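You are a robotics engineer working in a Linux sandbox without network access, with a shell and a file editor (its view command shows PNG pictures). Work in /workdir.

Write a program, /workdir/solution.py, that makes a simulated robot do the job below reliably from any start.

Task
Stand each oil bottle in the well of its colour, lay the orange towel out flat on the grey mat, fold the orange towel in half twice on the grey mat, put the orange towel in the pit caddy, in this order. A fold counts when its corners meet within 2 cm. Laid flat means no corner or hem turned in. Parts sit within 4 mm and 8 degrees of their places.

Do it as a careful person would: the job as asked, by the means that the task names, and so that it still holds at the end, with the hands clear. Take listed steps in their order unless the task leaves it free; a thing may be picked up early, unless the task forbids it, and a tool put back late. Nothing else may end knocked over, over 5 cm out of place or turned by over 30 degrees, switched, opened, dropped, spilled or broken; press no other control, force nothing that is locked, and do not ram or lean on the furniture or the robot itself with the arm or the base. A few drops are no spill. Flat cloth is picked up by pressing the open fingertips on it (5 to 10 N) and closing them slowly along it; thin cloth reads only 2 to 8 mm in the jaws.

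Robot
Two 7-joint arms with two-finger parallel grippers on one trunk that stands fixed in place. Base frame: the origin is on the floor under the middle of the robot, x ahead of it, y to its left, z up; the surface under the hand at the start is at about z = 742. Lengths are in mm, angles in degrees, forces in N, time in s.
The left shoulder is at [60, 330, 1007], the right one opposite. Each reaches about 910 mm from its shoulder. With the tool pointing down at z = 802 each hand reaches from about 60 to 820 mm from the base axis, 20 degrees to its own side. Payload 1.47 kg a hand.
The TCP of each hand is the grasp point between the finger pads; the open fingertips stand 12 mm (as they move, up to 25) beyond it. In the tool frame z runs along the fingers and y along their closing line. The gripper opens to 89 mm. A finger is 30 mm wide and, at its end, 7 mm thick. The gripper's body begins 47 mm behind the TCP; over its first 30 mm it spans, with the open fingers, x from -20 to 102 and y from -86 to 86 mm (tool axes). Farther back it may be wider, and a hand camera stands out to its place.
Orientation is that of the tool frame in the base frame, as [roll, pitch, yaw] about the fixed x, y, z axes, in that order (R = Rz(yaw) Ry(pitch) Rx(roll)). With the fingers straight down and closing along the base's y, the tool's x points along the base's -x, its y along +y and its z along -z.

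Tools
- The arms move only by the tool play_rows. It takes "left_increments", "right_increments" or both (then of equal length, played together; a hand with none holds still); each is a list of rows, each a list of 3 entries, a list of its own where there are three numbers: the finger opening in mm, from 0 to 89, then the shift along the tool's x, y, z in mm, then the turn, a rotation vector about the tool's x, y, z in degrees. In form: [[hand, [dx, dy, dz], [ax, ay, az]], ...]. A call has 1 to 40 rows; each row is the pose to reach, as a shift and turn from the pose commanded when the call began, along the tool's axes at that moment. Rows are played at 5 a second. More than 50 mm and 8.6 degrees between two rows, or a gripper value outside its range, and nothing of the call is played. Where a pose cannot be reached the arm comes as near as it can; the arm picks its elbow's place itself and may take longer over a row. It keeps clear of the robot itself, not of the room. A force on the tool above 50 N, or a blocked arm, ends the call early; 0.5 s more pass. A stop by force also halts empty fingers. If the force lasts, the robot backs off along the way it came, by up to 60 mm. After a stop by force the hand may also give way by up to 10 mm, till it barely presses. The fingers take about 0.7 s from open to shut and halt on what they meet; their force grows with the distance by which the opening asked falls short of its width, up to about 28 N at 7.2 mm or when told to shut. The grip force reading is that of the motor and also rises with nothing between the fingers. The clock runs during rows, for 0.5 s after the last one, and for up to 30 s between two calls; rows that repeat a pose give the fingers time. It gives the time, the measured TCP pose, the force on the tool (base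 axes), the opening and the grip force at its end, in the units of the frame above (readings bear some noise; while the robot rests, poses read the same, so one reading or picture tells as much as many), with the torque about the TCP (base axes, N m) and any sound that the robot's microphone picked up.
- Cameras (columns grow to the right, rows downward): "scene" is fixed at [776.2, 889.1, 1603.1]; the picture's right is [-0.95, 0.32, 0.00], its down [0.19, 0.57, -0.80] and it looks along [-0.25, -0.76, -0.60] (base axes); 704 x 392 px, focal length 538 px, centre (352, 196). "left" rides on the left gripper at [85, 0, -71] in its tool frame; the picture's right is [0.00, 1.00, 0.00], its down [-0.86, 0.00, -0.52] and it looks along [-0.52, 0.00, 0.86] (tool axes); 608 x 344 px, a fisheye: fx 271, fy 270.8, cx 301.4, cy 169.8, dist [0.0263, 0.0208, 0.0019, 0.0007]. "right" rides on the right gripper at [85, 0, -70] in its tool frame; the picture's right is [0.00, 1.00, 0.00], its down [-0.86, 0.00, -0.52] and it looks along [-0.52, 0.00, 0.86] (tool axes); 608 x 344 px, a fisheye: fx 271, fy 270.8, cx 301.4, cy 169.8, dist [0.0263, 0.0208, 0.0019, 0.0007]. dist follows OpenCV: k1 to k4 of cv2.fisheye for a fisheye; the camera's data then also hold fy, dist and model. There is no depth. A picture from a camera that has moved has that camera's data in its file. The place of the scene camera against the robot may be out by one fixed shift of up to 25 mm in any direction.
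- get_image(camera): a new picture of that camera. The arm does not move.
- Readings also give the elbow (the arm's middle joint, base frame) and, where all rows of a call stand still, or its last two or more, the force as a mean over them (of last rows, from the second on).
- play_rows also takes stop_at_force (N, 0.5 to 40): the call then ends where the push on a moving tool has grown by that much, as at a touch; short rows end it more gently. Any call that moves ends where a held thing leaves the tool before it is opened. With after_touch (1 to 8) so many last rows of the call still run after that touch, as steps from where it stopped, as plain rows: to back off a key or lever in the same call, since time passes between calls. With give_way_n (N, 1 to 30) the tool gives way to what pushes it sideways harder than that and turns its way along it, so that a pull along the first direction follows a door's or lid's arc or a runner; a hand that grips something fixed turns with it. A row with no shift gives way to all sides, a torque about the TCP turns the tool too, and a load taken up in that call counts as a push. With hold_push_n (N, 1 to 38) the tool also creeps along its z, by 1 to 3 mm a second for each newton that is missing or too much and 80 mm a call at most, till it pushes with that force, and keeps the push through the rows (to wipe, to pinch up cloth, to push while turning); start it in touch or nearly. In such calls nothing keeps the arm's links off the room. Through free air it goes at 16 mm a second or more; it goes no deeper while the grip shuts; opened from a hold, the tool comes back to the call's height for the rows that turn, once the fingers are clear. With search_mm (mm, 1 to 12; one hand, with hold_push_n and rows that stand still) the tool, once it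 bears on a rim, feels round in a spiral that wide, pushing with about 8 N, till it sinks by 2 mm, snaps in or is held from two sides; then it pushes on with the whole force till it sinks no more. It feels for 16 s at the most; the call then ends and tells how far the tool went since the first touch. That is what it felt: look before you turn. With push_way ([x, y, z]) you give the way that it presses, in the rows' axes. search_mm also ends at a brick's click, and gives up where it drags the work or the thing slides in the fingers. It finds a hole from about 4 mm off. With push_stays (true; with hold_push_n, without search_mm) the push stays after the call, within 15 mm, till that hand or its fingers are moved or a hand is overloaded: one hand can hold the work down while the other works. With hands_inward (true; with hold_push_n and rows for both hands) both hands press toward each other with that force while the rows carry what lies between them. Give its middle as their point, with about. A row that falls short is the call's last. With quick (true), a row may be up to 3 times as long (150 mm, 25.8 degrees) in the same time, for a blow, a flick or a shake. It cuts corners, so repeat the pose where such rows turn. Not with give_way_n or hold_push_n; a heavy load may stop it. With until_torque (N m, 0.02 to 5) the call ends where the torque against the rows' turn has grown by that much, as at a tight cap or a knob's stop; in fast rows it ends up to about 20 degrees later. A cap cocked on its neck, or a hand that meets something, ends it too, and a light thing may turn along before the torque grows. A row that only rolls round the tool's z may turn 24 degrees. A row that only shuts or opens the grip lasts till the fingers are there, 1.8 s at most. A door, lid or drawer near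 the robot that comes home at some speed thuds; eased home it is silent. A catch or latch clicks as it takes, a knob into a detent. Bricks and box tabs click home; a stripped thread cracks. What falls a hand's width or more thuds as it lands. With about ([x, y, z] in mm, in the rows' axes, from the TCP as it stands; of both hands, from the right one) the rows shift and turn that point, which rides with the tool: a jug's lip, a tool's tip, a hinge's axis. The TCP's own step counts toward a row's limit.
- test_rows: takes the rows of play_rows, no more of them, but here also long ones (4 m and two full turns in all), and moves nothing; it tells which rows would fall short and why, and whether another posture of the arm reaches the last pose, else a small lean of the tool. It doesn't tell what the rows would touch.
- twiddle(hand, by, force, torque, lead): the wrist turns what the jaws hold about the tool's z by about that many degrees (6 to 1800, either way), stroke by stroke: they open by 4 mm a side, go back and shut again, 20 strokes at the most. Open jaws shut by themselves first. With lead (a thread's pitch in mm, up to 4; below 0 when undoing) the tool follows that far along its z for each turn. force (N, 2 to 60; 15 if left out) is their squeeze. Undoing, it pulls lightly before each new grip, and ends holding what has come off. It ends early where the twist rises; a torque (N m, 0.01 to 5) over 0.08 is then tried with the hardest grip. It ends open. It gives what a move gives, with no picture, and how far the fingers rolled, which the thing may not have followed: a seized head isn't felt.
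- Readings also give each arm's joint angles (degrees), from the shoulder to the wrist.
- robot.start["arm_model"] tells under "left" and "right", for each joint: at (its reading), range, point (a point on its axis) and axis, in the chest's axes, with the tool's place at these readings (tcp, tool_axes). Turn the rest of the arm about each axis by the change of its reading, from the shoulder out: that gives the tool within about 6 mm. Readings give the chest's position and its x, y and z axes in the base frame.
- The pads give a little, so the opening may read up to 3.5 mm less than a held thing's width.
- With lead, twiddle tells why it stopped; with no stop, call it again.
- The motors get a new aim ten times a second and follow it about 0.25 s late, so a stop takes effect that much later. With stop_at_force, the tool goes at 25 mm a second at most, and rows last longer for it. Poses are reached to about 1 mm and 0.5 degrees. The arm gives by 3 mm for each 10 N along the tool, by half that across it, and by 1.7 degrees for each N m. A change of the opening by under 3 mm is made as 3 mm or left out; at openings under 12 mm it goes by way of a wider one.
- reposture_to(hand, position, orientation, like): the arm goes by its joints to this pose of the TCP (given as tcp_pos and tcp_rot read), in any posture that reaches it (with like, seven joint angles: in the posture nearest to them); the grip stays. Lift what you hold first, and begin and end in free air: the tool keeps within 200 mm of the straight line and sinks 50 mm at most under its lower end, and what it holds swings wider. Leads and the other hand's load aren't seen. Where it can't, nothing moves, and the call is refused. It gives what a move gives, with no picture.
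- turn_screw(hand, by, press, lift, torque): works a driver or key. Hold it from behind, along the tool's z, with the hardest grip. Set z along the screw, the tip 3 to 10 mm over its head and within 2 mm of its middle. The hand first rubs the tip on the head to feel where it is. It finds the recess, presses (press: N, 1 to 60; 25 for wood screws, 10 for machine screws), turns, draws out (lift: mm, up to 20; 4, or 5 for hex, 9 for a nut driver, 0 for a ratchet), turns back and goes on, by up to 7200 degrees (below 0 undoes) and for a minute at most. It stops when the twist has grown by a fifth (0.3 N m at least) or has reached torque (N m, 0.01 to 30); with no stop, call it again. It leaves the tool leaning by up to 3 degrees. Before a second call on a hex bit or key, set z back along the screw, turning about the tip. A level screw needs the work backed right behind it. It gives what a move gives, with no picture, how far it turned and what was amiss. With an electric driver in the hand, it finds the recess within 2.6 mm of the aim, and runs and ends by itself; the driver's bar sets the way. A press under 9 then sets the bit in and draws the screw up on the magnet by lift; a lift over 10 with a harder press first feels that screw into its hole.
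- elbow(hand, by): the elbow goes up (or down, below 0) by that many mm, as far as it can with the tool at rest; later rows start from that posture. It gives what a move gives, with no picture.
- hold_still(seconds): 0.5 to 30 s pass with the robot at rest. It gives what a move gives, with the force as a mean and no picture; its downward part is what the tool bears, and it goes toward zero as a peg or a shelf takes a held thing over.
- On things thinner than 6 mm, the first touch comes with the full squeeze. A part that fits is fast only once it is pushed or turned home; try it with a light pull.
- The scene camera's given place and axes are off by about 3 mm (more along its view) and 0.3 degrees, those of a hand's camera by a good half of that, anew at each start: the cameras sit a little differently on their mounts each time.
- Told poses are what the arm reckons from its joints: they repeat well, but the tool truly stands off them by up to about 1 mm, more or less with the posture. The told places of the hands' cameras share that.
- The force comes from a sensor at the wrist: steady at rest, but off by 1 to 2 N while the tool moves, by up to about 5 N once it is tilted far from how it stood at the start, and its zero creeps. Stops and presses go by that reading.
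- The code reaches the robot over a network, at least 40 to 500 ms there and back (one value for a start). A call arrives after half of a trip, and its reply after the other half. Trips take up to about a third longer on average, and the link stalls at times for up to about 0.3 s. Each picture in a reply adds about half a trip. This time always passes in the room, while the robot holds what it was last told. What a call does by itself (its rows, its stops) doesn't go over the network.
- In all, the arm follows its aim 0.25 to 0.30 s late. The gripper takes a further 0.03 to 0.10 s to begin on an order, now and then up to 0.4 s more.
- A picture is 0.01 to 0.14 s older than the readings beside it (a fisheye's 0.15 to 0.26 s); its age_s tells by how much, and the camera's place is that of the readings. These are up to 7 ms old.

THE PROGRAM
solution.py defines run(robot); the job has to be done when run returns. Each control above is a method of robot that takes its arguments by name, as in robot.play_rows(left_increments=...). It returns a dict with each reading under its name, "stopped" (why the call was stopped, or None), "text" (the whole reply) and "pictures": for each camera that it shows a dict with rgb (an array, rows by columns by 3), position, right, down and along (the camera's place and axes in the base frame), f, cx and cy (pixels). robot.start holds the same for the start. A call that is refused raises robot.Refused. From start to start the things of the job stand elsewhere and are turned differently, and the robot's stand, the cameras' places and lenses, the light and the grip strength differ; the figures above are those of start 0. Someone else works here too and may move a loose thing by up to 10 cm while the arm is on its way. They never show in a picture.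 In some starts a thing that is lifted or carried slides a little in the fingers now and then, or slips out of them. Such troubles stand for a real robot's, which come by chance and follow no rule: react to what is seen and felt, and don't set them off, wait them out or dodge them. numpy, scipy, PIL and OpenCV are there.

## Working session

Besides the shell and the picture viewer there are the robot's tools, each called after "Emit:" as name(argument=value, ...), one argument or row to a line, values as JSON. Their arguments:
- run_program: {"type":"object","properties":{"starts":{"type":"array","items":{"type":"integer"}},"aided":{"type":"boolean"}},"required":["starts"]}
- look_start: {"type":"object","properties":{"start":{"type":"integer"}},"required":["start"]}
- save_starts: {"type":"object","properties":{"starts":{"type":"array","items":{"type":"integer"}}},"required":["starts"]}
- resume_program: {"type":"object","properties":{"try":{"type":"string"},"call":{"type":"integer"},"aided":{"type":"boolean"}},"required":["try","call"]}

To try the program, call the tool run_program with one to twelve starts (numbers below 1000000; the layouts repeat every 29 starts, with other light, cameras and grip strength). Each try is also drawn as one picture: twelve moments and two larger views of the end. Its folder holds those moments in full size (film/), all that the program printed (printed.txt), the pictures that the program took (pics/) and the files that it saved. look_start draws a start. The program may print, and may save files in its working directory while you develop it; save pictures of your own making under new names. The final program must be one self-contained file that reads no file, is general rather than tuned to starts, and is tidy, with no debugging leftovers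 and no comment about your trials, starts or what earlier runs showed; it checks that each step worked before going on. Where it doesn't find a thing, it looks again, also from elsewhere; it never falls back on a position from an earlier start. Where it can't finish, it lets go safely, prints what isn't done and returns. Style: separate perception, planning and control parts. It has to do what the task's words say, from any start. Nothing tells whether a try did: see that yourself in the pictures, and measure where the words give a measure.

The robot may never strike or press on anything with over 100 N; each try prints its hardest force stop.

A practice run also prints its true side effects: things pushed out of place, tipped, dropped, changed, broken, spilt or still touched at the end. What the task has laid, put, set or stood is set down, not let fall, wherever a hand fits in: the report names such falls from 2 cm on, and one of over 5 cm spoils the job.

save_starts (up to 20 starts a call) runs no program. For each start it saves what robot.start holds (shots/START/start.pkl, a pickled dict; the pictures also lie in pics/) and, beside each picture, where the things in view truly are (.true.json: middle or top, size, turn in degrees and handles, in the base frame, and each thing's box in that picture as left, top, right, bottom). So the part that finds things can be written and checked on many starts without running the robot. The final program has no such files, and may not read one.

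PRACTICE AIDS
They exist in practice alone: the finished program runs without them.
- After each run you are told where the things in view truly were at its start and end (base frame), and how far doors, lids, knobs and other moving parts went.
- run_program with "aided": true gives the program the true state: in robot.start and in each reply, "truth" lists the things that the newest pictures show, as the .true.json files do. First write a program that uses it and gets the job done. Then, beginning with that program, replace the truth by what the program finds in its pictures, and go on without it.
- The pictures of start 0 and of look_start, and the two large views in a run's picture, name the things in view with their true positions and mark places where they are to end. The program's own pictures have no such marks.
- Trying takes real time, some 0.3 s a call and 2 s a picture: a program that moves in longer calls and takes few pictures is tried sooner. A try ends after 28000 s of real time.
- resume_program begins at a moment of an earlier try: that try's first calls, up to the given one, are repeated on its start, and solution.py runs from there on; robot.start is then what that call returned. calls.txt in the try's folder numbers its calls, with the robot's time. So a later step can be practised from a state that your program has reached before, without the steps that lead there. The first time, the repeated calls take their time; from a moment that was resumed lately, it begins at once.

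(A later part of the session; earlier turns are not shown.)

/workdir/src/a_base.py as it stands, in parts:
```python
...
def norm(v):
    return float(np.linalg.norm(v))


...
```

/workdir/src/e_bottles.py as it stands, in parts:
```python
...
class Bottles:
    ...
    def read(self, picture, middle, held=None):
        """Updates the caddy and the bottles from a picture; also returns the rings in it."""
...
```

Emit:
run_program(
  starts=[1,4,7,8,9,11,12,14,16,22],
  aided=true,
)

```text
start 1: the program ran to its end; ended at 1012 s after 492 calls; force stops 0; side effects: none; picture: runs/056_start1/film.png
truly, at the start (base frame, mm): pit caddy middle [631.0, 4.0, 761.0], turned -166.0 degrees; green capped oil middle [564.0, 41.0, 793.0], turned -166.0 degrees; yellow capped oil middle [673.0, 68.0, 792.0], turned -166.0 degrees; red capped oil middle [603.0, -1.0, 793.0], turned -166.0 degrees; blue capped oil middle [618.0, 55.0, 792.0], turned -166.0 degrees; purple capped oil middle [658.0, 13.0, 793.0], turned -166.0 degrees; orange towel middle [323.0, 154.0, 762.0], its own corners [[334.0, 143.0, 743.0], [412.0, 199.0, 751.0], [356.0, 238.0, 776.0], [361.0, 19.0, 743.0]], 25% lying open; grey mat top [465.0, -255.0, 741.0], turned 90.0 degrees; pit caddy top [636.0, -16.0, 745.0], turned 14.0 degrees; red tape gun middle [624.0, 302.0, 769.0], turned 10.0 degrees; brown spares carton right bottom flap middle [499.0, 465.0, 744.0], turned to -0.0 degrees (shut 90.0, open 0.0); brown spares carton back bottom flap middle [495.0, 495.0, 751.0], turned to 0.0 degrees (shut 90.0, open 0.0); brown spares carton right wall middle [582.0, 465.0, 744.0], turned to 2.0 degrees (shut 90.0, open 0.0); brown spares carton back wall middle [582.0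, 495.0, 751.0], turned to 178.0 degrees (shut 90.0, open 0.0)
truly, at the end (base frame, mm): pit caddy middle [631.0, 3.0, 761.0], turned -166.0 degrees; green capped oil middle [673.0, 131.0, 792.0], turned -157.0 degrees; yellow capped oil middle [639.0, 123.0, 792.0], turned -167.0 degrees; red capped oil middle [604.0, 115.0, 792.0], turned -175.0 degrees; blue capped oil middle [570.0, 106.0, 792.0], turned -166.0 degrees; purple capped oil middle [536.0, 98.0, 792.0], turned -166.0 degrees; orange towel middle [650.0, -36.0, 759.0], its own corners [[724.0, -98.0, 770.0], [721.0, -89.0, 749.0], [734.0, -102.0, 754.0], [737.0, -106.0, 764.0]], 27% lying open; grey mat top [465.0, -255.0, 741.0], turned 90.0 degrees; pit caddy top [636.0, -16.0, 746.0], turned 14.0 degrees; red tape gun middle [624.0, 302.0, 769.0], turned 10.0 degrees; folded club t-shirt middle [345.0, -605.0, 771.0], turned -89.0 degrees; folded club t-shirt middle [355.0, -601.0, 750.0], turned -91.0 degrees; teal club t-shirt middle [636.0, -600.0, 766.0], its own corners (two of the hem, then the upper outer ends) [[644.0, -583.0, 741.0], [586.0, -617.0, 741.0], [549.0, -639.0, 745.0], [709.0, -534.0, 741.0]], the middle of its top edge [521.0, -601.0, 741.0], 24% lying open
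truly, parts that move: brown spares carton right bottom flap turns from 90 (shut) to 0 (open) degrees: -0 at the start, -0 to -0 on the way, -0 at the end; brown spares carton back bottom flap turns from 90 (shut) to 0 (open) degrees: 0 at the start, 0 to 0 on the way, 0 at the end; brown spares carton right wall turns from 90 (shut) to 0 (open) degrees: 2 at the start, 2 to 2 on the way, 2 at the end; brown spares carton back wall turns from 90 (shut) to 0 (open) degrees: 178 at the start, 178 to 178 on the way, 178 at the end; brown spares carton back top flap turns from 90 (shut) to 0 (open) degrees: 0 at the start, 0 to 0 on the way, 0 at the end; brown spares carton right top flap turns from 90 (shut) to 0 (open) degrees: -0 at the start, -0 to -0 on the way, -0 at the end; brown spares carton front bottom flap turns from 90 (shut) to 0 (open) degrees: 0 at the start, 0 to 0 on the way, 0 at the end; brown spares carton left bottom flap turns from 90 (shut) to 0 (open) degrees: 0 at the start, 0 to 0 on the way, 0 at the end
p in (0, 0) -1.9; b in (0, 0) -0.2; r in (0, 0) -0.3; y in (0, 0) -1.2; g in (0, 0) -0.2; 
n4 [25] 196x263 BA (11,2) CD (12,0) w10.8 [27] 195x144 B(11,2) C(6,21) D(-10,1) max 26 | w7.2 [29] 191x147 B(19,75) C(12,97) D(-2,78) max 98 A at (90,-24) z (7,9,16,19)
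n10 [41] 197x265 BA (10,7) CD (18,6) w12.0 [43] 195x138 B(10,7) C(13,7) D(1,-8) max 19 | w8.4 [45] 190x147 B(16,9) C(20,11) D(9,1) max 23 A at (92,63) z (7,12,22,28)

start 4: the program ran to its end; ended at 1136 s after 554 calls; force stops 0; side effects: none; picture: runs/056_start4/film.png
truly, at the start (base frame, mm): pit caddy middle [574.0, 115.0, 761.0], turned 172.0 degrees; green capped oil middle [526.0, 174.0, 792.0], turned 172.0 degrees; yellow capped oil middle [637.0, 159.0, 792.0], turned 172.0 degrees; red capped oil middle [547.0, 121.0, 793.0], turned 172.0 degrees; blue capped oil middle [582.0, 166.0, 792.0], turned 172.0 degrees; purple capped oil middle [602.0, 113.0, 793.0], turned 172.0 degrees; orange towel middle [284.0, 255.0, 756.0], its own corners [[301.0, 251.0, 743.0], [369.0, 316.0, 743.0], [320.0, 332.0, 784.0], [330.0, 103.0, 764.0]], 29% lying open; grey mat top [515.0, -155.0, 741.0], turned 90.0 degrees; pit caddy top [572.0, 95.0, 745.0], turned -8.0 degrees
truly, at the end (base frame, mm): pit caddy middle [574.0, 103.0, 761.0], turned 174.0 degrees; green capped oil middle [656.0, 209.0, 792.0], turned 174.0 degrees; yellow capped oil middle [621.0, 213.0, 792.0], turned 174.0 degrees; red capped oil middle [586.0, 217.0, 792.0], turned 173.0 degrees; blue capped oil middle [550.0, 221.0, 792.0], turned 174.0 degrees; purple capped oil middle [516.0, 224.0, 792.0], turned 174.0 degrees; orange towel middle [570.0, 71.0, 759.0], its own corners [[632.0, -2.0, 753.0], [634.0, -16.0, 758.0], [624.0, -18.0, 771.0], [618.0, 3.0, 749.0]], 26% lying open; grey mat top [515.0, -155.0, 741.0], turned 90.0 degrees; pit caddy top [572.0, 83.0, 746.0], turned -6.0 degrees; folded club t-shirt middle [395.0, -505.0, 771.0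], turned -88.0 degrees; folded club t-shirt middle [405.0, -501.0, 750.0], turned -91.0 degrees; red tape gun middle [674.0, 402.0, 769.0], turned 10.0 degrees; teal club t-shirt middle [686.0, -501.0, 766.0], its own corners (two of the hem, then the upper outer ends) [[694.0, -483.0, 741.0], [635.0, -517.0, 741.0], [599.0, -539.0, 745.0], [759.0, -435.0, 741.0]], the middle of its top edge [571.0, -501.0, 741.0], 24% lying open
truly, parts that move: brown spares carton right bottom flap turns from 90 (shut) to 0 (open) degrees: -0 at the start, -0 to -0 on the way, -0 at the end; brown spares carton back bottom flap turns from 90 (shut) to 0 (open) degrees: 0 at the start, 0 to 0 on the way, 0 at the end; brown spares carton right wall turns from 90 (shut) to 0 (open) degrees: 2 at the start, 2 to 2 on the way, 2 at the end; brown spares carton back wall turns from 90 (shut) to 0 (open) degrees: 178 at the start, 178 to 178 on the way, 178 at the end; brown spares carton back top flap turns from 90 (shut) to 0 (open) degrees: 0 at the start, 0 to 0 on the way, 0 at the end; brown spares carton right top flap turns from 90 (shut) to 0 (open) degrees: -0 at the start, -0 to -0 on the way, -0 at the end
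p in (0, 0) -1.5; b in (0, 0) -0.1; r in (0, 0) -1.5; y in (0, 0) -0.6; g in (0, 0) -0.1; 
n5 [26] 195x271 BA (-6,12) CD (16,12) w8.8 [28] 196x139 B(-6,12) C(6,10) D(-4,0) max 14 | w8.4 [30] 202x143 B(-5,15) C(11,19) D(5,11) max 22 A at (91,55) z (7,10,20,28)
n12 [45] 195x270 BA (2,12) CD (9,12) w8.8 [47] 193x142 B(2,12) C(12,11) D(12,-4) max 19 | w8.0 [49] 195x140 B(3,14) C(17,18) D(20,8) max 25 A at (81,53) z (7,11,16,29)

start 7: the program ran to its end; ended at 1400 s after 646 calls; force stops 0; side effects: none; picture: runs/056_start7/film.png
truly, at the start (base frame, mm): pit caddy middle [524.0, 37.0, 761.0], turned -166.0 degrees; green capped oil middle [457.0, 74.0, 792.0], turned -166.0 degrees; yellow capped oil middle [566.0, 101.0, 792.0], turned -166.0 degrees; red capped oil middle [496.0, 32.0, 793.0], turned -166.0 degrees; blue capped oil middle [512.0, 87.0, 792.0], turned -166.0 degrees; purple capped oil middle [551.0, 46.0, 793.0], turned -166.0 degrees; orange towel middle [243.0, 109.0, 760.0], its own corners [[240.0, 72.0, 743.0], [345.0, 126.0, 749.0], [304.0, 156.0, 759.0], [268.0, 2.0, 743.0]], 28% lying open; grey mat top [465.0, -255.0, 741.0], turned 90.0 degrees; pit caddy top [529.0, 17.0, 745.0], turned 14.0 degrees; red tape gun middle [624.0, 302.0, 769.0], turned 10.0 degrees; brown spares carton right bottom flap middle [499.0, 465.0, 744.0], turned to -0.0 degrees (shut 90.0, open 0.0); brown spares carton back bottom flap middle [495.0, 495.0, 751.0], turned to 0.0 degrees (shut 90.0, open 0.0)
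truly, at the end (base frame, mm): pit caddy middle [529.0, 31.0, 761.0], turned -167.0 degrees; green capped oil middle [573.0, 158.0, 792.0], turned -167.0 degrees; yellow capped oil middle [538.0, 150.0, 792.0], turned -167.0 degrees; red capped oil middle [503.0, 143.0, 792.0], turned -167.0 degrees; blue capped oil middle [469.0, 135.0, 792.0], turned -167.0 degrees; purple capped oil middle [434.0, 127.0, 792.0], turned -167.0 degrees; orange towel middle [535.0, 2.0, 759.0], its own corners [[627.0, -61.0, 749.0], [611.0, -82.0, 752.0], [614.0, -78.0, 766.0], [477.0, -101.0, 762.0]], 30% lying open; grey mat top [465.0, -255.0, 741.0], turned 90.0 degrees; pit caddy top [533.0, 11.0, 745.0], turned 13.0 degrees; red tape gun middle [624.0, 302.0, 769.0], turned 10.0 degrees; folded club t-shirt middle [345.0, -605.0, 771.0], turned -89.0 degrees; folded club t-shirt middle [355.0, -601.0, 750.0], turned -91.0 degrees; teal club t-shirt middle [636.0, -600.0, 766.0], its own corners (two of the hem, then the upper outer ends) [[644.0, -583.0, 741.0], [586.0, -617.0, 741.0], [549.0, -639.0, 745.0], [709.0, -534.0, 741.0]], the middle of its top edge [521.0, -601.0, 741.0], 24% lying open
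truly, parts that move: brown spares carton right bottom flap turns from 90 (shut) to 0 (open) degrees: -0 at the start, -0 to -0 on the way, -0 at the end; brown spares carton back bottom flap turns from 90 (shut) to 0 (open) degrees: 0 at the start, 0 to 0 on the way, 0 at the end; brown spares carton right wall turns from 90 (shut) to 0 (open) degrees: 2 at the start, 2 to 2 on the way, 2 at the end; brown spares carton back wall turns from 90 (shut) to 0 (open) degrees: 178 at the start, 178 to 178 on the way, 178 at the end; brown spares carton back top flap turns from 90 (shut) to 0 (open) degrees: 0 at the start, 0 to 0 on the way, 0 at the end; brown spares carton front bottom flap turns from 90 (shut) to 0 (open) degrees: 0 at the start, 0 to 0 on the way, 0 at the end; brown spares carton right top flap turns from 90 (shut) to 0 (open) degrees: -0 at the start, -0 to -0 on the way, -0 at the end
p in (0, 0) -0.7; b in (0, 0) -0.1; r in (0, 0) -1.0; y in (0, 0) -0.8; g in (0, 0) -0.4; 
n14 [36] 196x263 BA (12,2) CD (17,1) w12.6 [38] 193x140 B(12,3) C(1,16) D(-13,-4) max 26 | w10.0 [40] 189x231 B(22,167) C(15,181) D(4,168) max 181 A at (91,-107) z (45,7,7,23)
n8 [49] 194x274 BA (3,18) CD (14,17) w9.6 [51] 195x142 B(3,18) C(16,-3) D(6,-2) max 25 | w8.1 [53] 191x186 B(-5,155) C(12,135) D(9,139) max 155 A at (99,-80) z (20,7,10,24)

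start 8: the program ran to its end; ended at 1345 s after 594 calls; force stops 0; side effects: none; picture: runs/056_start8/film.png
truly, at the start (base frame, mm): pit caddy middle [716.0, 80.0, 761.0], turned -100.0 degrees; green capped oil middle [655.0, 34.0, 793.0], turned -100.0 degrees; yellow capped oil middle [674.0, 144.0, 792.0], turned -100.0 degrees; red capped oil middle [709.0, 53.0, 793.0], turned -100.0 degrees; blue capped oil middle [664.0, 89.0, 792.0], turned -100.0 degrees; purple capped oil middle [719.0, 108.0, 792.0], turned -100.0 degrees; orange towel middle [318.0, 158.0, 761.0], its own corners [[328.0, 154.0, 743.0], [415.0, 205.0, 757.0], [381.0, 230.0, 794.0], [320.0, 6.0, 751.0]], 27% lying open; grey mat top [515.0, -255.0, 741.0], turned 90.0 degrees; pit caddy top [735.0, 76.0, 745.0], turned 80.0 degrees; red tape gun middle [674.0, 302.0, 769.0], turned 10.0 degrees; brown spares carton right bottom flap middle [549.0, 465.0, 744.0], turned to -0.0 degrees (shut 90.0, open 0.0); brown spares carton back bottom flap middle [545.0, 495.0, 751.0], turned to 0.0 degrees (shut 90.0, open 0.0)
truly, at the end (base frame, mm): pit caddy middle [717.0, 80.0, 761.0], turned -100.0 degrees; green capped oil middle [617.0, 170.0, 792.0], turned -100.0 degrees; yellow capped oil middle [611.0, 136.0, 792.0], turned -101.0 degrees; red capped oil middle [604.0, 100.0, 792.0], turned -178.0 degrees; blue capped oil middle [598.0, 66.0, 792.0], turned -100.0 degrees; purple capped oil middle [592.0, 31.0, 793.0], turned 178.0 degrees; orange towel middle [768.0, 74.0, 760.0], its own corners [[853.0, 132.0, 763.0], [844.0, 131.0, 755.0], [855.0, 108.0, 768.0], [852.0, 125.0, 781.0]], 25% lying open; grey mat top [515.0, -255.0, 741.0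], turned 90.0 degrees; pit caddy top [736.0, 76.0, 745.0], turned 80.0 degrees; red tape gun middle [674.0, 302.0, 769.0], turned 10.0 degrees; folded club t-shirt middle [395.0, -605.0, 771.0], turned -89.0 degrees; folded club t-shirt middle [405.0, -600.0, 750.0], turned -91.0 degrees; brown spares carton right wall middle [632.0, 465.0, 744.0], turned to 2.0 degrees (shut 90.0, open 0.0); brown spares carton back top flap middle [718.0, 495.0, 751.0], turned to 0.0 degrees (shut 90.0, open 0.0); brown spares carton back wall middle [632.0, 495.0, 751.0], turned to 178.0 degrees (shut 90.0, open 0.0)
truly, parts that move: brown spares carton right bottom flap turns from 90 (shut) to 0 (open) degrees: -0 at the start, -0 to -0 on the way, -0 at the end; brown spares carton back bottom flap turns from 90 (shut) to 0 (open) degrees: 0 at the start, 0 to 0 on the way, 0 at the end; brown spares carton right wall turns from 90 (shut) to 0 (open) degrees: 2 at the start, 2 to 2 on the way, 2 at the end; brown spares carton back wall turns from 90 (shut) to 0 (open) degrees: 178 at the start, 178 to 178 on the way, 178 at the end; brown spares carton back top flap turns from 90 (shut) to 0 (open) degrees: 0 at the start, 0 to 0 on the way, 0 at the end; brown spares carton front bottom flap turns from 90 (shut) to 0 (open) degrees: 0 at the start, 0 to 0 on the way, 0 at the end; brown spares carton right top flap turns from 90 (shut) to 0 (open) degrees: -0 at the start, -0 to -0 on the way, -0 at the end; brown spares carton left bottom flap turns from 90 (shut) to 0 (open) degrees: 0 at the start, 0 to 0 on the way, 0 at the end
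g in (0, 0) -0.8; y in (0, 0) -0.3; r in (0, 0) -0.9; b in (0, 0) -0.3; p in (0, 0) -0.4; 
n8 [29] 195x263 BA (10,3) CD (8,3) w12.5 [31] 196x137 B(10,3) C(2,11) D(-2,-6) max 17 | w8.3 [33] 191x143 B(7,9) C(0,21) D(-2,5) max 21 A at (100,53) z (8,21,20,34)
n11 [47] 194x270 BA (-23,15) CD (15,16) w10.4 [49] 190x142 B(-22,16) C(-15,16) D(-20,8) max 27 | w10.4 [51] 192x144 B(-15,21) C(-6,23) D(-6,16) max 25 A at (108,53) z (26,13,21,39)

start 9: the program ran to its end; ended at 890 s after 453 calls; force stops 0; side effects: none; picture: runs/056_start9/film.png
truly, at the start (base frame, mm): pit caddy middle [708.0, 249.0, 760.0], turned -87.0 degrees; green capped oil middle [658.0, 191.0, 791.0], turned -87.0 degrees; yellow capped oil middle [653.0, 303.0, 791.0], turned -87.0 degrees; red capped oil middle [707.0, 221.0, 791.0], turned -87.0 degrees; blue capped oil middle [656.0, 247.0, 791.0], turned -87.0 degrees; purple capped oil middle [704.0, 277.0, 791.0], turned -87.0 degrees; orange towel middle [366.0, 283.0, 760.0], its own corners [[375.0, 234.0, 743.0], [443.0, 348.0, 747.0], [383.0, 374.0, 758.0], [446.0, 166.0, 744.0]], 28% lying open; grey mat top [565.0, -105.0, 741.0], turned 90.0 degrees; pit caddy top [728.0, 250.0, 744.0], turned 93.0 degrees; brown spares carton right bottom flap middle [600.0, 615.0, 744.0], turned to -0.0 degrees (shut 90.0, open 0.0); brown spares carton back bottom flap middle [596.0, 645.0, 751.0], turned to 0.0 degrees (shut 90.0, open 0.0); red tape gun middle [724.0, 452.0, 769.0], turned 10.0 degrees; brown spares carton right wall middle [682.0, 615.0, 744.0], turned to 2.0 degrees (shut 90.0, open 0.0); brown spares carton back wall middle [682.0, 645.0, 751.0], turned to 178.0 degrees (shut 90.0, open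 0.0); brown spares carton front bottom flap middle [596.0, 785.0, 742.0], turned to 0.0 degrees (shut 90.0, open 0.0); brown spares carton back top flap middle [768.0, 645.0, 751.0], turned to 0.0 degrees (shut 90.0, open 0.0)
truly, at the end (base frame, mm): pit caddy middle [708.0, 249.0, 760.0], turned -88.0 degrees; green capped oil middle [590.0, 316.0, 791.0], turned -88.0 degrees; yellow capped oil middle [593.0, 280.0, 791.0], turned -97.0 degrees; red capped oil middle [594.0, 245.0, 791.0], turned -88.0 degrees; blue capped oil middle [595.0, 209.0, 791.0], turned -87.0 degrees; purple capped oil middle [597.0, 174.0, 791.0], turned -87.0 degrees; orange towel middle [751.0, 257.0, 758.0], its own corners [[827.0, 310.0, 747.0], [833.0, 322.0, 766.0], [833.0, 323.0, 750.0], [805.0, 332.0, 752.0]], 26% lying open; grey mat top [565.0, -105.0, 741.0], turned 90.0 degrees; pit caddy top [728.0, 250.0, 744.0], turned 92.0 degrees; red tape gun middle [724.0, 452.0, 769.0], turned 10.0 degrees; folded club t-shirt middle [445.0, -455.0, 771.0], turned -89.0 degrees; folded club t-shirt middle [455.0, -451.0, 750.0], turned -91.0 degrees; brown spares carton right wall middle [682.0, 615.0, 744.0], turned to 2.0 degrees (shut 90.0, open 0.0); brown spares carton right bottom flap middle [600.0, 615.0, 744.0], turned to -0.0 degrees (shut 90.0, open 0.0); brown spares carton back wall middle [682.0, 645.0, 751.0], turned to 178.0 degrees (shut 90.0, open 0.0); brown spares carton back bottom flap middle [596.0, 645.0, 751.0], turned to 0.0 degrees (shut 90.0, open 0.0)
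truly, parts that move: brown spares carton right bottom flap turns from 90 (shut) to 0 (open) degrees: -0 at the start, -0 to -0 on the way, -0 at the end; brown spares carton back bottom flap turns from 90 (shut) to 0 (open) degrees: 0 at the start, 0 to 0 on the way, 0 at the end; brown spares carton right wall turns from 90 (shut) to 0 (open) degrees: 2 at the start, 2 to 2 on the way, 2 at the end; brown spares carton back wall turns from 90 (shut) to 0 (open) degrees: 178 at the start, 178 to 178 on the way, 178 at the end; brown spares carton front bottom flap turns from 90 (shut) to 0 (open) degrees: 0 at the start, 0 to 0 on the way, 0 at the end; brown spares carton back top flap turns from 90 (shut) to 0 (open) degrees: 0 at the start, 0 to 0 on the way, 0 at the end; brown spares carton right top flap turns from 90 (shut) to 0 (open) degrees: -0 at the start, -0 to -0 on the way, -0 at the end
g in (0, 0) 0.1; y in (0, 0) -0.3; r in (0, 0) -0.2; b in (0, 0) 0.0; p in (0, 0) -0.6; 
n5 [28] 193x263 BA (-4,8) CD (16,7) w7.6 [30] 190x153 B(-4,8) C(-4,24) D(-105,-124) max 179 | w6.4 [32] 194x203 B(1,17) C(1,29) D(-102,-124) max 184 A at (99,34) z (12,13,5,5)
n7 [42] 196x275 BA (-24,21) CD (15,21) w11.6 [44] 197x141 B(-25,22) C(0,10) D(-3,4) max 33 | w8.8 [46] 198x143 B(-21,23) C(7,13) D(7,12) max 31 A at (104,53) z (5,10,8,24)

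start 11: the program ran to its end; ended at 769 s after 391 calls; force stops 0; side effects: none; picture: runs/056_start11/film.png
truly, at the start (base frame, mm): pit caddy middle [742.0, 153.0, 760.0], turned -91.0 degrees; green capped oil middle [689.0, 98.0, 791.0], turned -91.0 degrees; yellow capped oil middle [691.0, 210.0, 791.0], turned -91.0 degrees; red capped oil middle [740.0, 125.0, 791.0], turned -91.0 degrees; blue capped oil middle [690.0, 154.0, 791.0], turned -91.0 degrees; purple capped oil middle [741.0, 181.0, 791.0], turned -91.0 degrees; orange towel middle [460.0, 227.0, 763.0], its own corners [[470.0, 221.0, 743.0], [546.0, 291.0, 763.0], [486.0, 316.0, 791.0], [509.0, 102.0, 743.0]], 26% lying open; grey mat top [615.0, -205.0, 741.0], turned 90.0 degrees; pit caddy top [762.0, 152.0, 744.0], turned 89.0 degrees; brown spares carton right bottom flap middle [650.0, 515.0, 744.0], turned to -0.0 degrees (shut 90.0, open 0.0); brown spares carton back bottom flap middle [646.0, 545.0, 751.0], turned to 0.0 degrees (shut 90.0, open 0.0)
truly, at the end (base frame, mm): pit caddy middle [742.0, 153.0, 760.0], turned -91.0 degrees; green capped oil middle [629.0, 226.0, 791.0], turned -91.0 degrees; yellow capped oil middle [629.0, 190.0, 791.0], turned -91.0 degrees; red capped oil middle [628.0, 155.0, 791.0], turned -166.0 degrees; blue capped oil middle [628.0, 119.0, 791.0], turned -91.0 degrees; purple capped oil middle [626.0, 84.0, 791.0], turned -91.0 degrees; orange towel middle [780.0, 148.0, 762.0], its own corners [[857.0, 224.0, 747.0], [703.0, 94.0, 748.0], [874.0, 215.0, 786.0], [840.0, 236.0, 759.0]], 25% lying open; grey mat top [615.0, -205.0, 741.0], turned 90.0 degrees; pit caddy top [762.0, 152.0, 744.0], turned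 89.0 degrees; red tape gun middle [774.0, 352.0, 769.0], turned 10.0 degrees; folded club t-shirt middle [495.0, -555.0, 771.0], turned -89.0 degrees; folded club t-shirt middle [505.0, -551.0, 750.0], turned -91.0 degrees; brown spares carton right wall middle [732.0, 515.0, 744.0], turned to 2.0 degrees (shut 90.0, open 0.0); brown spares carton right bottom flap middle [650.0, 515.0, 744.0], turned to -0.0 degrees (shut 90.0, open 0.0); brown spares carton back wall middle [732.0, 545.0, 751.0], turned to 178.0 degrees (shut 90.0, open 0.0); brown spares carton back bottom flap middle [646.0, 545.0, 751.0], turned to 0.0 degrees (shut 90.0, open 0.0)
truly, parts that move: brown spares carton right bottom flap turns from 90 (shut) to 0 (open) degrees: -0 at the start, -0 to -0 on the way, -0 at the end; brown spares carton back bottom flap turns from 90 (shut) to 0 (open) degrees: 0 at the start, 0 to 0 on the way, 0 at the end; brown spares carton right wall turns from 90 (shut) to 0 (open) degrees: 2 at the start, 2 to 2 on the way, 2 at the end; brown spares carton back wall turns from 90 (shut) to 0 (open) degrees: 178 at the start, 178 to 178 on the way, 178 at the end; brown spares carton back top flap turns from 90 (shut) to 0 (open) degrees: 0 at the start, 0 to 0 on the way, 0 at the end
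g in (0, 0) -0.3; y in (0, 0) -1.6; r in (0, 0) -0.7; b in (0, 0) 0.6; p in (0, 0) 0.4; 
n4 [26] 190x273 BA (-17,20) CD (11,18) w9.9 [28] 190x136 B(-17,20) C(2,10) D(-3,6) max 26 | w8.8 [30] 197x145 B(-11,26) C(1,17) D(0,16) max 28 A at (110,51) z (21,12,16,33)
n5 [38] 184x275 BA (13,18) CD (35,20) w7.2 [40] 201x146 B(12,20) C(43,-8) D(-85,-59) max 138 | w7.7 [42] 191x177 B(-17,12) C(17,-9) D(-151,-134) max 209 A at (93,76) z (5,17,44,6)

start 12: the program ran to its end; ended at 777 s after 367 calls; force stops 0; side effects: none; picture: runs/056_start12/film.png
truly, at the start (base frame, mm): pit caddy middle [643.0, -43.0, 761.0], turned -139.0 degrees; green capped oil middle [567.0, -40.0, 793.0], turned -139.0 degrees; yellow capped oil middle [651.0, 34.0, 792.0], turned -139.0 degrees; red capped oil middle [621.0, -59.0, 793.0], turned -139.0 degrees; blue capped oil middle [609.0, -3.0, 792.0], turned -139.0 degrees; purple capped oil middle [663.0, -22.0, 793.0], turned -139.0 degrees; orange towel middle [338.0, 22.0, 760.0], its own corners [[349.0, 4.0, 743.0], [429.0, 90.0, 749.0], [346.0, 116.0, 756.0], [374.0, -113.0, 744.0]], 28% lying open; grey mat top [515.0, -305.0, 741.0], turned 90.0 degrees; pit caddy top [656.0, -58.0, 745.0], turned 41.0 degrees
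truly, at the end (base frame, mm): pit caddy middle [644.0, -43.0, 761.0], turned -139.0 degrees; green capped oil middle [622.0, 90.0, 792.0], turned -148.0 degrees; yellow capped oil middle [596.0, 66.0, 792.0], turned -139.0 degrees; red capped oil middle [569.0, 43.0, 792.0], turned -139.0 degrees; blue capped oil middle [542.0, 20.0, 792.0], turned -139.0 degrees; purple capped oil middle [515.0, -4.0, 792.0], turned -67.0 degrees; orange towel middle [689.0, -80.0, 761.0], its own corners [[783.0, -89.0, 749.0], [736.0, -101.0, 763.0], [784.0, -118.0, 795.0], [771.0, -106.0, 770.0]], 26% lying open; grey mat top [515.0, -305.0, 741.0], turned 90.0 degrees; pit caddy top [657.0, -59.0, 745.0], turned 41.0 degrees; red tape gun middle [674.0, 252.0, 769.0], turned 10.0 degrees; folded club t-shirt middle [395.0, -655.0, 771.0], turned -89.0 degrees; folded club t-shirt middle [405.0, -650.0, 750.0], turned -91.0 degrees
truly, parts that move: brown spares carton back bottom flap turns from 90 (shut) to 0 (open) degrees: 0 at the start, 0 to 0 on the way, 0 at the end; brown spares carton right bottom flap turns from 90 (shut) to 0 (open) degrees: -0 at the start, -0 to -0 on the way, -0 at the end; brown spares carton back wall turns from 90 (shut) to 0 (open) degrees: 178 at the start, 178 to 178 on the way, 178 at the end; brown spares carton right wall turns from 90 (shut) to 0 (open) degrees: 2 at the start, 2 to 2 on the way, 2 at the end; brown spares carton back top flap turns from 90 (shut) to 0 (open) degrees: 0 at the start, 0 to 0 on the way, 0 at the end; brown spares carton front bottom flap turns from 90 (shut) to 0 (open) degrees: 0 at the start, 0 to 0 on the way, 0 at the end; brown spares carton left bottom flap turns from 90 (shut) to 0 (open) degrees: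 0 at the start, 0 to 0 on the way, 0 at the end; brown spares carton left wall turns from 90 (shut) to 0 (open) degrees: 2 at the start, 2 to 2 on the way, 2 at the end
p in (0, 0) -0.4; solution.py:1343: RuntimeWarning: divide by zero encountered in divide
  dbg('   rim F',r1(f),'M',m.round(3),'contact',r1(np.array(across)@(np.array([-m[1],m[0]])*1000/f[2])))
solution.py:1343: RuntimeWarning: invalid value encountered in matmul
  dbg('   rim F',r1(f),'M',m.round(3),'contact',r1(np.array(across)@(np.array([-m[1],m[0]])*1000/f[2])))
rim b in (0, 0) -1.0; r in (0, 0) -2.0; y in (0, 0) 1.4; g in (0, 0) -2.1; 
n4 [27] 196x263 BA (8,2) CD (11,1) w10.7 [29] 198x142 B(9,2) C(-3,26) D(-5,10) max 27 | w8.9 [31] 193x139 B(2,4) C(-4,23) D(-10,19) max 23 A at (105,50) z (11,38,18,41)
n4 [37] 193x285 BA (-19,30) CD (12,26) w8.9 [39] 205x153 B(-20,30) C(-45,-28) D(7,-8) max 63 | w10.0 [41] 190x148 B(-5,20) C(-27,-23) D(18,2) max 51 A at (108,53) z (28,7,21,53)

start 14: the program ran to its end; ended at 826 s after 368 calls; force stops 0; side effects: pressed on wallx- with the arm or base; picture: runs/056_start14/film.png
truly, at the start (base frame, mm): pit caddy middle [647.0, 188.0, 761.0], turned 9.0 degrees; green capped oil middle [710.0, 145.0, 793.0], turned 9.0 degrees; yellow capped oil middle [600.0, 128.0, 793.0], turned 9.0 degrees; red capped oil middle [675.0, 190.0, 793.0], turned 9.0 degrees; blue capped oil middle [655.0, 136.0, 793.0], turned 9.0 degrees; purple capped oil middle [619.0, 181.0, 793.0], turned 9.0 degrees; orange towel middle [390.0, 329.0, 763.0], its own corners [[399.0, 315.0, 743.0], [466.0, 399.0, 754.0], [402.0, 430.0, 783.0], [462.0, 247.0, 743.0]], 26% lying open; grey mat top [565.0, -105.0, 741.0], turned 90.0 degrees; pit caddy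 top [644.0, 207.0, 745.0], turned -171.0 degrees
truly, at the end (base frame, mm): pit caddy middle [638.0, 207.0, 761.0], turned 13.0 degrees; green capped oil middle [594.0, 80.0, 793.0], turned 14.0 degrees; yellow capped oil middle [629.0, 88.0, 793.0], turned 13.0 degrees; red capped oil middle [663.0, 96.0, 793.0], turned 13.0 degrees; blue capped oil middle [698.0, 104.0, 793.0], turned 2.0 degrees; purple capped oil middle [733.0, 112.0, 793.0], turned 36.0 degrees; orange towel middle [629.0, 241.0, 759.0], its own corners [[566.0, 305.0, 747.0], [544.0, 305.0, 760.0], [549.0, 304.0, 749.0], [547.0, 283.0, 751.0]], 27% lying open; grey mat top [565.0, -105.0, 741.0], turned 90.0 degrees; pit caddy top [634.0, 226.0, 745.0], turned -167.0 degrees; folded club t-shirt middle [445.0, -456.0, 771.0], turned -88.0 degrees; red tape gun middle [724.0, 452.0, 769.0], turned 10.0 degrees; folded club t-shirt middle [455.0, -451.0, 750.0], turned -91.0 degrees; brown spares carton right bottom flap middle [599.0, 615.0, 744.0], turned to -0.0 degrees (shut 90.0, open 0.0); brown spares carton right wall middle [682.0, 615.0, 744.0], turned to 2.0 degrees (shut 90.0, open 0.0)
truly, parts that move: brown spares carton right bottom flap turns from 90 (shut) to 0 (open) degrees: -0 at the start, -0 to -0 on the way, -0 at the end; brown spares carton back bottom flap turns from 90 (shut) to 0 (open) degrees: 0 at the start, 0 to 0 on the way, 0 at the end; brown spares carton right wall turns from 90 (shut) to 0 (open) degrees: 2 at the start, 2 to 2 on the way, 2 at the end; brown spares carton back wall turns from 90 (shut) to 0 (open) degrees: 178 at the start, 178 to 178 on the way, 178 at the end; brown spares carton front bottom flap turns from 90 (shut) to 0 (open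) degrees: 0 at the start, 0 to 0 on the way, 0 at the end; brown spares carton right top flap turns from 90 (shut) to 0 (open) degrees: -0 at the start, -0 to -0 on the way, -0 at the end
g in (0, 0) 1.3; y in (0, 0) -0.5; r in (0, 0) 0.1; no pick blue b in (0, 0) 0.5; p in (0, 0) 0.5; 
n3 [28] 197x264 BA (7,4) CD (9,5) w12.4 [30] 196x142 B(7,4) C(2,17) D(-4,0) max 18 | w9.2 [32] 193x146 B(8,7) C(15,19) D(11,2) max 24 A at (89,56) z (5,9,12,23)
n4 [40] 196x272 BA (-25,17) CD (11,20) w8.8 [42] 195x139 B(-25,19) C(-9,12) D(-16,11) max 31 | w9.7 [44] 201x143 B(-18,23) C(2,17) D(4,22) max 29 A at (97,55) z (5,9,7,18)

start 16: the program ran to its end; ended at 800 s after 410 calls; force stops 0; side effects: none; picture: runs/056_start16/film.png
truly, at the start (base frame, mm): pit caddy middle [735.0, 143.0, 761.0], turned -123.0 degrees; green capped oil middle [661.0, 124.0, 793.0], turned -123.0 degrees; yellow capped oil middle [721.0, 219.0, 792.0], turned -123.0 degrees; red capped oil middle [718.0, 121.0, 793.0], turned -123.0 degrees; blue capped oil middle [691.0, 172.0, 792.0], turned -123.0 degrees; purple capped oil middle [748.0, 168.0, 792.0], turned -123.0 degrees; orange towel middle [369.0, 294.0, 762.0], its own corners [[397.0, 243.0, 743.0], [439.0, 370.0, 750.0], [378.0, 371.0, 763.0], [443.0, 231.0, 752.0]], 26% lying open; grey mat top [565.0, -155.0, 741.0], turned 90.0 degrees; pit caddy top [752.0, 132.0, 745.0], turned 57.0 degrees
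truly, at the end (base frame, mm): pit caddy middle [735.0, 143.0, 761.0], turned -123.0 degrees; green capped oil middle [677.0, 265.0, 792.0], turned -122.0 degrees; yellow capped oil middle [659.0, 235.0, 792.0], turned -123.0 degrees; red capped oil middle [639.0, 206.0, 792.0], turned -123.0 degrees; blue capped oil middle [620.0, 175.0, 792.0], turned -123.0 degrees; purple capped oil middle [601.0, 145.0, 793.0], turned -53.0 degrees; orange towel middle [796.0, 130.0, 762.0], its own corners [[880.0, 149.0, 749.0], [871.0, 157.0, 758.0], [886.0, 135.0, 783.0], [877.0, 121.0, 748.0]], 23% lying open; grey mat top [565.0, -155.0, 741.0], turned 90.0 degrees; pit caddy top [752.0, 132.0, 745.0], turned 57.0 degrees; red tape gun middle [724.0, 402.0, 769.0], turned 10.0 degrees; folded club t-shirt middle [445.0, -505.0, 771.0], turned -89.0 degrees; folded club t-shirt middle [455.0, -500.0, 750.0], turned -91.0 degrees
truly, parts that move: brown spares carton right bottom flap turns from 90 (shut) to 0 (open) degrees: -0 at the start, -0 to -0 on the way, -0 at the end; brown spares carton back bottom flap turns from 90 (shut) to 0 (open) degrees: 0 at the start, 0 to 0 on the way, 0 at the end; brown spares carton right wall turns from 90 (shut) to 0 (open) degrees: 2 at the start, 2 to 2 on the way, 2 at the end; brown spares carton back wall turns from 90 (shut) to 0 (open) degrees: 178 at the start, 178 to 178 on the way, 178 at the end; brown spares carton back top flap turns from 90 (shut) to 0 (open) degrees: 0 at the start, 0 to 0 on the way, 0 at the end; brown spares carton right top flap turns from 90 (shut) to 0 (open) degrees: -0 at the start, -0 to -0 on the way, -0 at the end
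p in (0, 0) 0.6; b in (0, 0) -0.1; r in (0, 0) 0.2; y in (0, 0) 1.0; g in (0, 0) -2.2; 
n6 [28] 195x271 BA (-23,18) CD (13,16) w8.5 [30] 192x139 B(-23,17) C(-13,17) D(-18,12) max 29 | w8.7 [32] 193x143 B(-14,23) C(-12,24) D(-17,21) max 27 A at (109,59) z (35,30,38,48)
n4 [38] 193x270 BA (-17,14) CD (12,14) w8.1 [40] 186x139 B(-17,15) C(-55,4) D(-12,1) max 55 | w12.0 [42] 183x146 B(-13,25) C(-24,27) D(0,17) max 36 A at (112,55) z (6,7,16,41)

start 22: the program ran to its end; ended at 1452 s after 694 calls; force stops 0; side effects: none; picture: runs/056_start22/film.png
truly, at the start (base frame, mm): pit caddy middle [695.0, 163.0, 761.0], turned -98.0 degrees; green capped oil middle [636.0, 114.0, 793.0], turned -98.0 degrees; yellow capped oil middle [651.0, 225.0, 792.0], turned -98.0 degrees; red capped oil middle [690.0, 135.0, 793.0], turned -98.0 degrees; blue capped oil middle [644.0, 170.0, 792.0], turned -98.0 degrees; purple capped oil middle [697.0, 191.0, 792.0], turned -98.0 degrees; orange towel middle [337.0, 214.0, 760.0], its own corners [[363.0, 166.0, 743.0], [410.0, 290.0, 751.0], [264.0, 244.0, 756.0], [424.0, 136.0, 743.0]], 25% lying open; grey mat top [565.0, -155.0, 741.0], turned 90.0 degrees; pit caddy top [715.0, 160.0, 745.0], turned 82.0 degrees
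truly, at the end (base frame, mm): pit caddy middle [699.0, 165.0, 761.0], turned -100.0 degrees; green capped oil middle [599.0, 254.0, 792.0], turned -100.0 degrees; yellow capped oil middle [593.0, 220.0, 792.0], turned -100.0 degrees; red capped oil middle [587.0, 185.0, 792.0], turned -100.0 degrees; blue capped oil middle [581.0, 149.0, 792.0], turned -100.0 degrees; purple capped oil middle [574.0, 115.0, 793.0], turned -100.0 degrees; orange towel middle [745.0, 154.0, 758.0], its own corners [[837.0, 201.0, 772.0], [827.0, 196.0, 751.0], [820.0, 218.0, 747.0], [839.0, 201.0, 766.0]], 26% lying open; grey mat top [565.0, -155.0, 741.0], turned 90.0 degrees; pit caddy top [719.0, 161.0, 745.0], turned 80.0 degrees; red tape gun middle [724.0, 402.0, 769.0], turned 10.0 degrees; folded club t-shirt middle [445.0, -505.0, 771.0], turned -89.0 degrees; folded club t-shirt middle [455.0, -501.0, 750.0], turned -91.0 degrees; brown spares carton right wall middle [682.0, 565.0, 744.0], turned to 2.0 degrees (shut 90.0, open 0.0); brown spares carton right bottom flap middle [600.0, 565.0, 744.0], turned to -0.0 degrees (shut 90.0, open 0.0)
truly, parts that move: brown spares carton right bottom flap turns from 90 (shut) to 0 (open) degrees: -0 at the start, -0 to -0 on the way, -0 at the end; brown spares carton back bottom flap turns from 90 (shut) to 0 (open) degrees: 0 at the start, 0 to 0 on the way, 0 at the end; brown spares carton right wall turns from 90 (shut) to 0 (open) degrees: 2 at the start, 2 to 2 on the way, 2 at the end; brown spares carton back wall turns from 90 (shut) to 0 (open) degrees: 178 at the start, 178 to 178 on the way, 178 at the end; brown spares carton back top flap turns from 90 (shut) to 0 (open) degrees: 0 at the start, 0 to 0 on the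 way, 0 at the end; brown spares carton right top flap turns from 90 (shut) to 0 (open) degrees: -0 at the start, -0 to -0 on the way, -0 at the end
g in (0, 0) -1.3; y in (0, 0) -0.1; r in (0, 0) -0.5; b in (0, 0) 1.2; p in (0, 0) -0.2; 
n9 [31] 193x265 BA (-3,6) CD (10,6) w11.6 [33] 197x142 B(-3,7) C(2,19) D(1,4) max 19 | w8.4 [35] 192x144 B(1,11) C(7,24) D(6,11) max 25 A at (99,50) z (6,11,16,28)
n14 [54] 194x276 BA (-7,18) CD (12,15) w8.8 [56] 194x143 B(-7,17) C(7,-1) D(2,-5) max 24 | w9.2 [58] 194x139 B(-10,21) C(11,7) D(9,7) max 25 A at (99,54) z (9,5,24,30)
```

```bash
cd /workdir; cat > dev/an2.py <<'EOF'
import sys,glob,re,ast,numpy as np
for d in sorted(glob.glob('/workdir/runs/'+sys.argv[1]+'_start*')):
    L=open(d+'/log.txt').read().splitlines()
    for i,l in enumerate(L):
        if l.startswith('SPREAD') and 'FLAT' in l:
            j=max(k for k in range(i) if L[k].startswith('pic '))
            c0=np.array(ast.literal_eval(re.search(r'\[\[.*\]\]',L[j]).group()),float)[:,:2]+[.5,0]
            k=next((k for k in range(i,len(L)) if L[k].startswith('IDS')),None)
            if k is None: continue
            ids=ast.literal_eval(L[k].split(None,2)[2]); j=max(q for q in range(k) if L[q].startswith('pic '))
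            c1=np.array(ast.literal_eval(re.search(r'\[\[.*\]\]',L[j]).group()),float)[ids,:2]; c0=c0[ids]
            s=[q for q in L[i:k] if 'hold_push_n' in q][1]
            P=[np.array(ast.literal_eval(x))[:2] for x in re.findall(r'[lr]\d+ (\[[^\]]*\])',s)]
            w=re.findall(r' w([\d.]+)/',s)
            A,B,C,D=c0
            sl=(P[0]-(A+B)/2)@(B-A)/np.linalg.norm(B-A); sr=(P[1]-(C+D)/2)@(C-D)/np.linalg.norm(C-D)
            print(d.split('/')[-1],ids,'len %.0f %.0f'%(np.linalg.norm(B-A),np.linalg.norm(C-D)),'s L %.1f R %.1f'%(sl,sr),w,'BA',c1[1]-c1[0],'CD',c1[2]-c1[3])
EOF
python3 dev/an2.py 056;  python3 dev/an2.py 055
```

```text
056_start1 [1, 2, 3, 0] len 374 377 s L 5.4 R -0.9 ['4.3', '4.3'] BA [11.  2.] CD [12.  0.]
056_start1 [1, 2, 3, 0] len 375 375 s L 3.5 R -1.1 ['4.3', '4.3'] BA [10.  7.] CD [18.  6.]
056_start11 [2, 1, 0, 3] len 373 370 s L 9.0 R 0.5 ['4.5', '4.5'] BA [-17.  20.] CD [11. 18.]
056_start11 [0, 3, 2, 1] len 371 364 s L 6.8 R 1.0 ['4.5', '6.1'] BA [13. 18.] CD [35. 20.]
056_start12 [2, 1, 0, 3] len 373 375 s L 5.8 R 0.0 ['6.7', '6.3'] BA [8. 2.] CD [11.  1.]
056_start12 [3, 0, 1, 2] len 375 376 s L 9.0 R 2.4 ['7.0', '6.3'] BA [-19.  30.] CD [12. 26.]
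056_start14 [1, 2, 3, 0] len 376 373 s L 6.4 R 3.1 ['4.8', '4.8'] BA [7. 4.] CD [9. 5.]
056_start14 [0, 3, 2, 1] len 373 372 s L 11.0 R 0.8 ['6.1', '4.8'] BA [-25.  17.] CD [11. 20.]
056_start16 [2, 1, 0, 3] len 374 375 s L 9.4 R 1.2 ['4.4', '4.4'] BA [-23.  18.] CD [13. 16.]
056_start16 [3, 0, 1, 2] len 373 372 s L 9.0 R 0.5 ['6.4', '4.4'] BA [-17.  14.] CD [12. 14.]
056_start22 [0, 3, 2, 1] len 376 370 s L 8.9 R -2.4 ['6.8', '6.0'] BA [-3.  6.] CD [10.  6.]
056_start22 [1, 2, 3, 0] len 374 375 s L 5.4 R -0.8 ['7.2', '6.4'] BA [-7. 18.] CD [12. 15.]
056_start4 [1, 2, 3, 0] len 373 373 s L 10.9 R 1.5 ['6.8', '6.0'] BA [-6. 12.] CD [16. 12.]
056_start4 [3, 0, 1, 2] len 373 375 s L 10.0 R 2.6 ['6.4', '6.0'] BA [ 2. 12.] CD [ 9. 12.]
056_start7 [1, 2, 3, 0] len 376 375 s L 4.0 R -0.8 ['4.4', '4.4'] BA [12.  2.] CD [17.  1.]
056_start7 [3, 0, 1, 2] len 373 375 s L 6.7 R -0.5 ['5.9', '4.4'] BA [ 3. 18.] CD [14. 17.]
056_start8 [2, 1, 0, 3] len 375 372 s L 6.2 R 0.7 ['6.5', '4.4'] BA [10.  3.] CD [8. 3.]
056_start8 [2, 1, 0, 3] len 374 371 s L 11.5 R -0.2 ['4.4', '4.4'] BA [-23.  15.] CD [15. 16.]
056_start9 [2, 1, 0, 3] len 376 371 s L 8.4 R -2.2 ['6.8', '4.4'] BA [-4.  8.] CD [16.  7.]
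056_start9 [0, 3, 2, 1] len 367 365 s L 9.3 R -2.9 ['4.4', '4.4'] BA [-24.  21.] CD [15. 21.]
055_start11 [2, 1, 0, 3] len 376 367 s L -4.6 R 1.2 ['4.5', '4.5'] BA [15.  2.] CD [10. 16.]
055_start11 [2, 1, 0, 3] len 374 369 s L 3.5 R -1.3 ['4.5', '4.5'] BA [15.  2.] CD [10. 16.]
055_start11 [3, 0, 1, 2] len 374 375 s L 4.2 R 2.0 ['4.5', '4.5'] BA [13.  5.] CD [ 7. 14.]
055_start11 [3, 0, 1, 2] len 366 372 s L 2.4 R 3.4 ['4.8', '4.5'] BA [14.  1.] CD [10. 18.]
055_start11 [3, 0, 1, 2] len 375 375 s L 4.9 R 1.7 ['4.5', '4.5'] BA [14.  1.] CD [10. 18.]
055_start11 [3, 0, 1, 2] len 366 372 s L 1.3 R -1.1 ['4.5', '4.5'] BA [15.  2.] CD [ 9. 18.]
055_start12 [0, 3, 2, 1] len 374 374 s L 4.0 R -9.5 ['6.7', '5.9'] BA [ 8. -5.] CD [11.  6.]
055_start12 [0, 3, 2, 1] len 367 375 s L 4.5 R -0.3 ['4.8', '4.4'] BA [ 8. -5.] CD [11.  6.]
055_start12 [3, 0, 1, 2] len 375 373 s L -0.2 R 0.4 ['6.3', '6.3'] BA [15.  8.] CD [4. 9.]
055_start12 [2, 1, 0, 3] len 376 372 s L 0.2 R -1.9 ['5.9', '5.9'] BA [8. 2.] CD [-5. 13.]
055_start16 [1, 2, 3, 0] len 375 374 s L 2.2 R 1.5 ['6.0', '6.0'] BA [11.  8.] CD [ 9. 30.]
055_start16 [0, 3, 2, 1] len 373 376 s L 4.3 R 0.7 ['6.4', '4.4'] BA [ 8. -1.] CD [10. -1.]
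055_start16 [1, 2, 3, 0] len 375 373 s L 4.8 R 2.1 ['6.0', '4.4'] BA [9. 5.] CD [ 6. 15.]
055_start2 [3, 0, 1, 2] len 373 375 s L -0.8 R -0.1 ['4.3', '4.3'] BA [5. 8.] CD [ 2. 20.]
055_start2 [3, 0, 1, 2] len 375 373 s L -0.3 R -1.1 ['4.7', '4.3'] BA [5. 8.] CD [ 2. 20.]
055_start5 [3, 0, 1, 2] len 372 375 s L -2.4 R 7.8 ['4.6', '4.6'] BA [14. 10.] CD [21. 12.]
055_start5 [3, 0, 1, 2] len 373 366 s L 2.2 R -2.0 ['6.8', '4.6'] BA [14. 10.] CD [21. 12.]
055_start5 [0, 3, 2, 1] len 373 375 s L 2.1 R -1.3 ['6.5', '6.1'] BA [ 8. -1.] CD [-2. 21.]
055_start5 [2, 1, 0, 3] len 375 371 s L 0.2 R -3.8 ['4.6', '4.6'] BA [6. 0.] CD [ 7. 15.]
055_start5 [2, 1, 0, 3] len 374 373 s L 1.2 R -1.9 ['4.6', '4.6'] BA [6. 0.] CD [ 7. 15.]
055_start5 [1, 2, 3, 0] len 375 373 s L 1.8 R -0.7 ['4.6', '6.1'] BA [11.  7.] CD [ 6. 13.]
```

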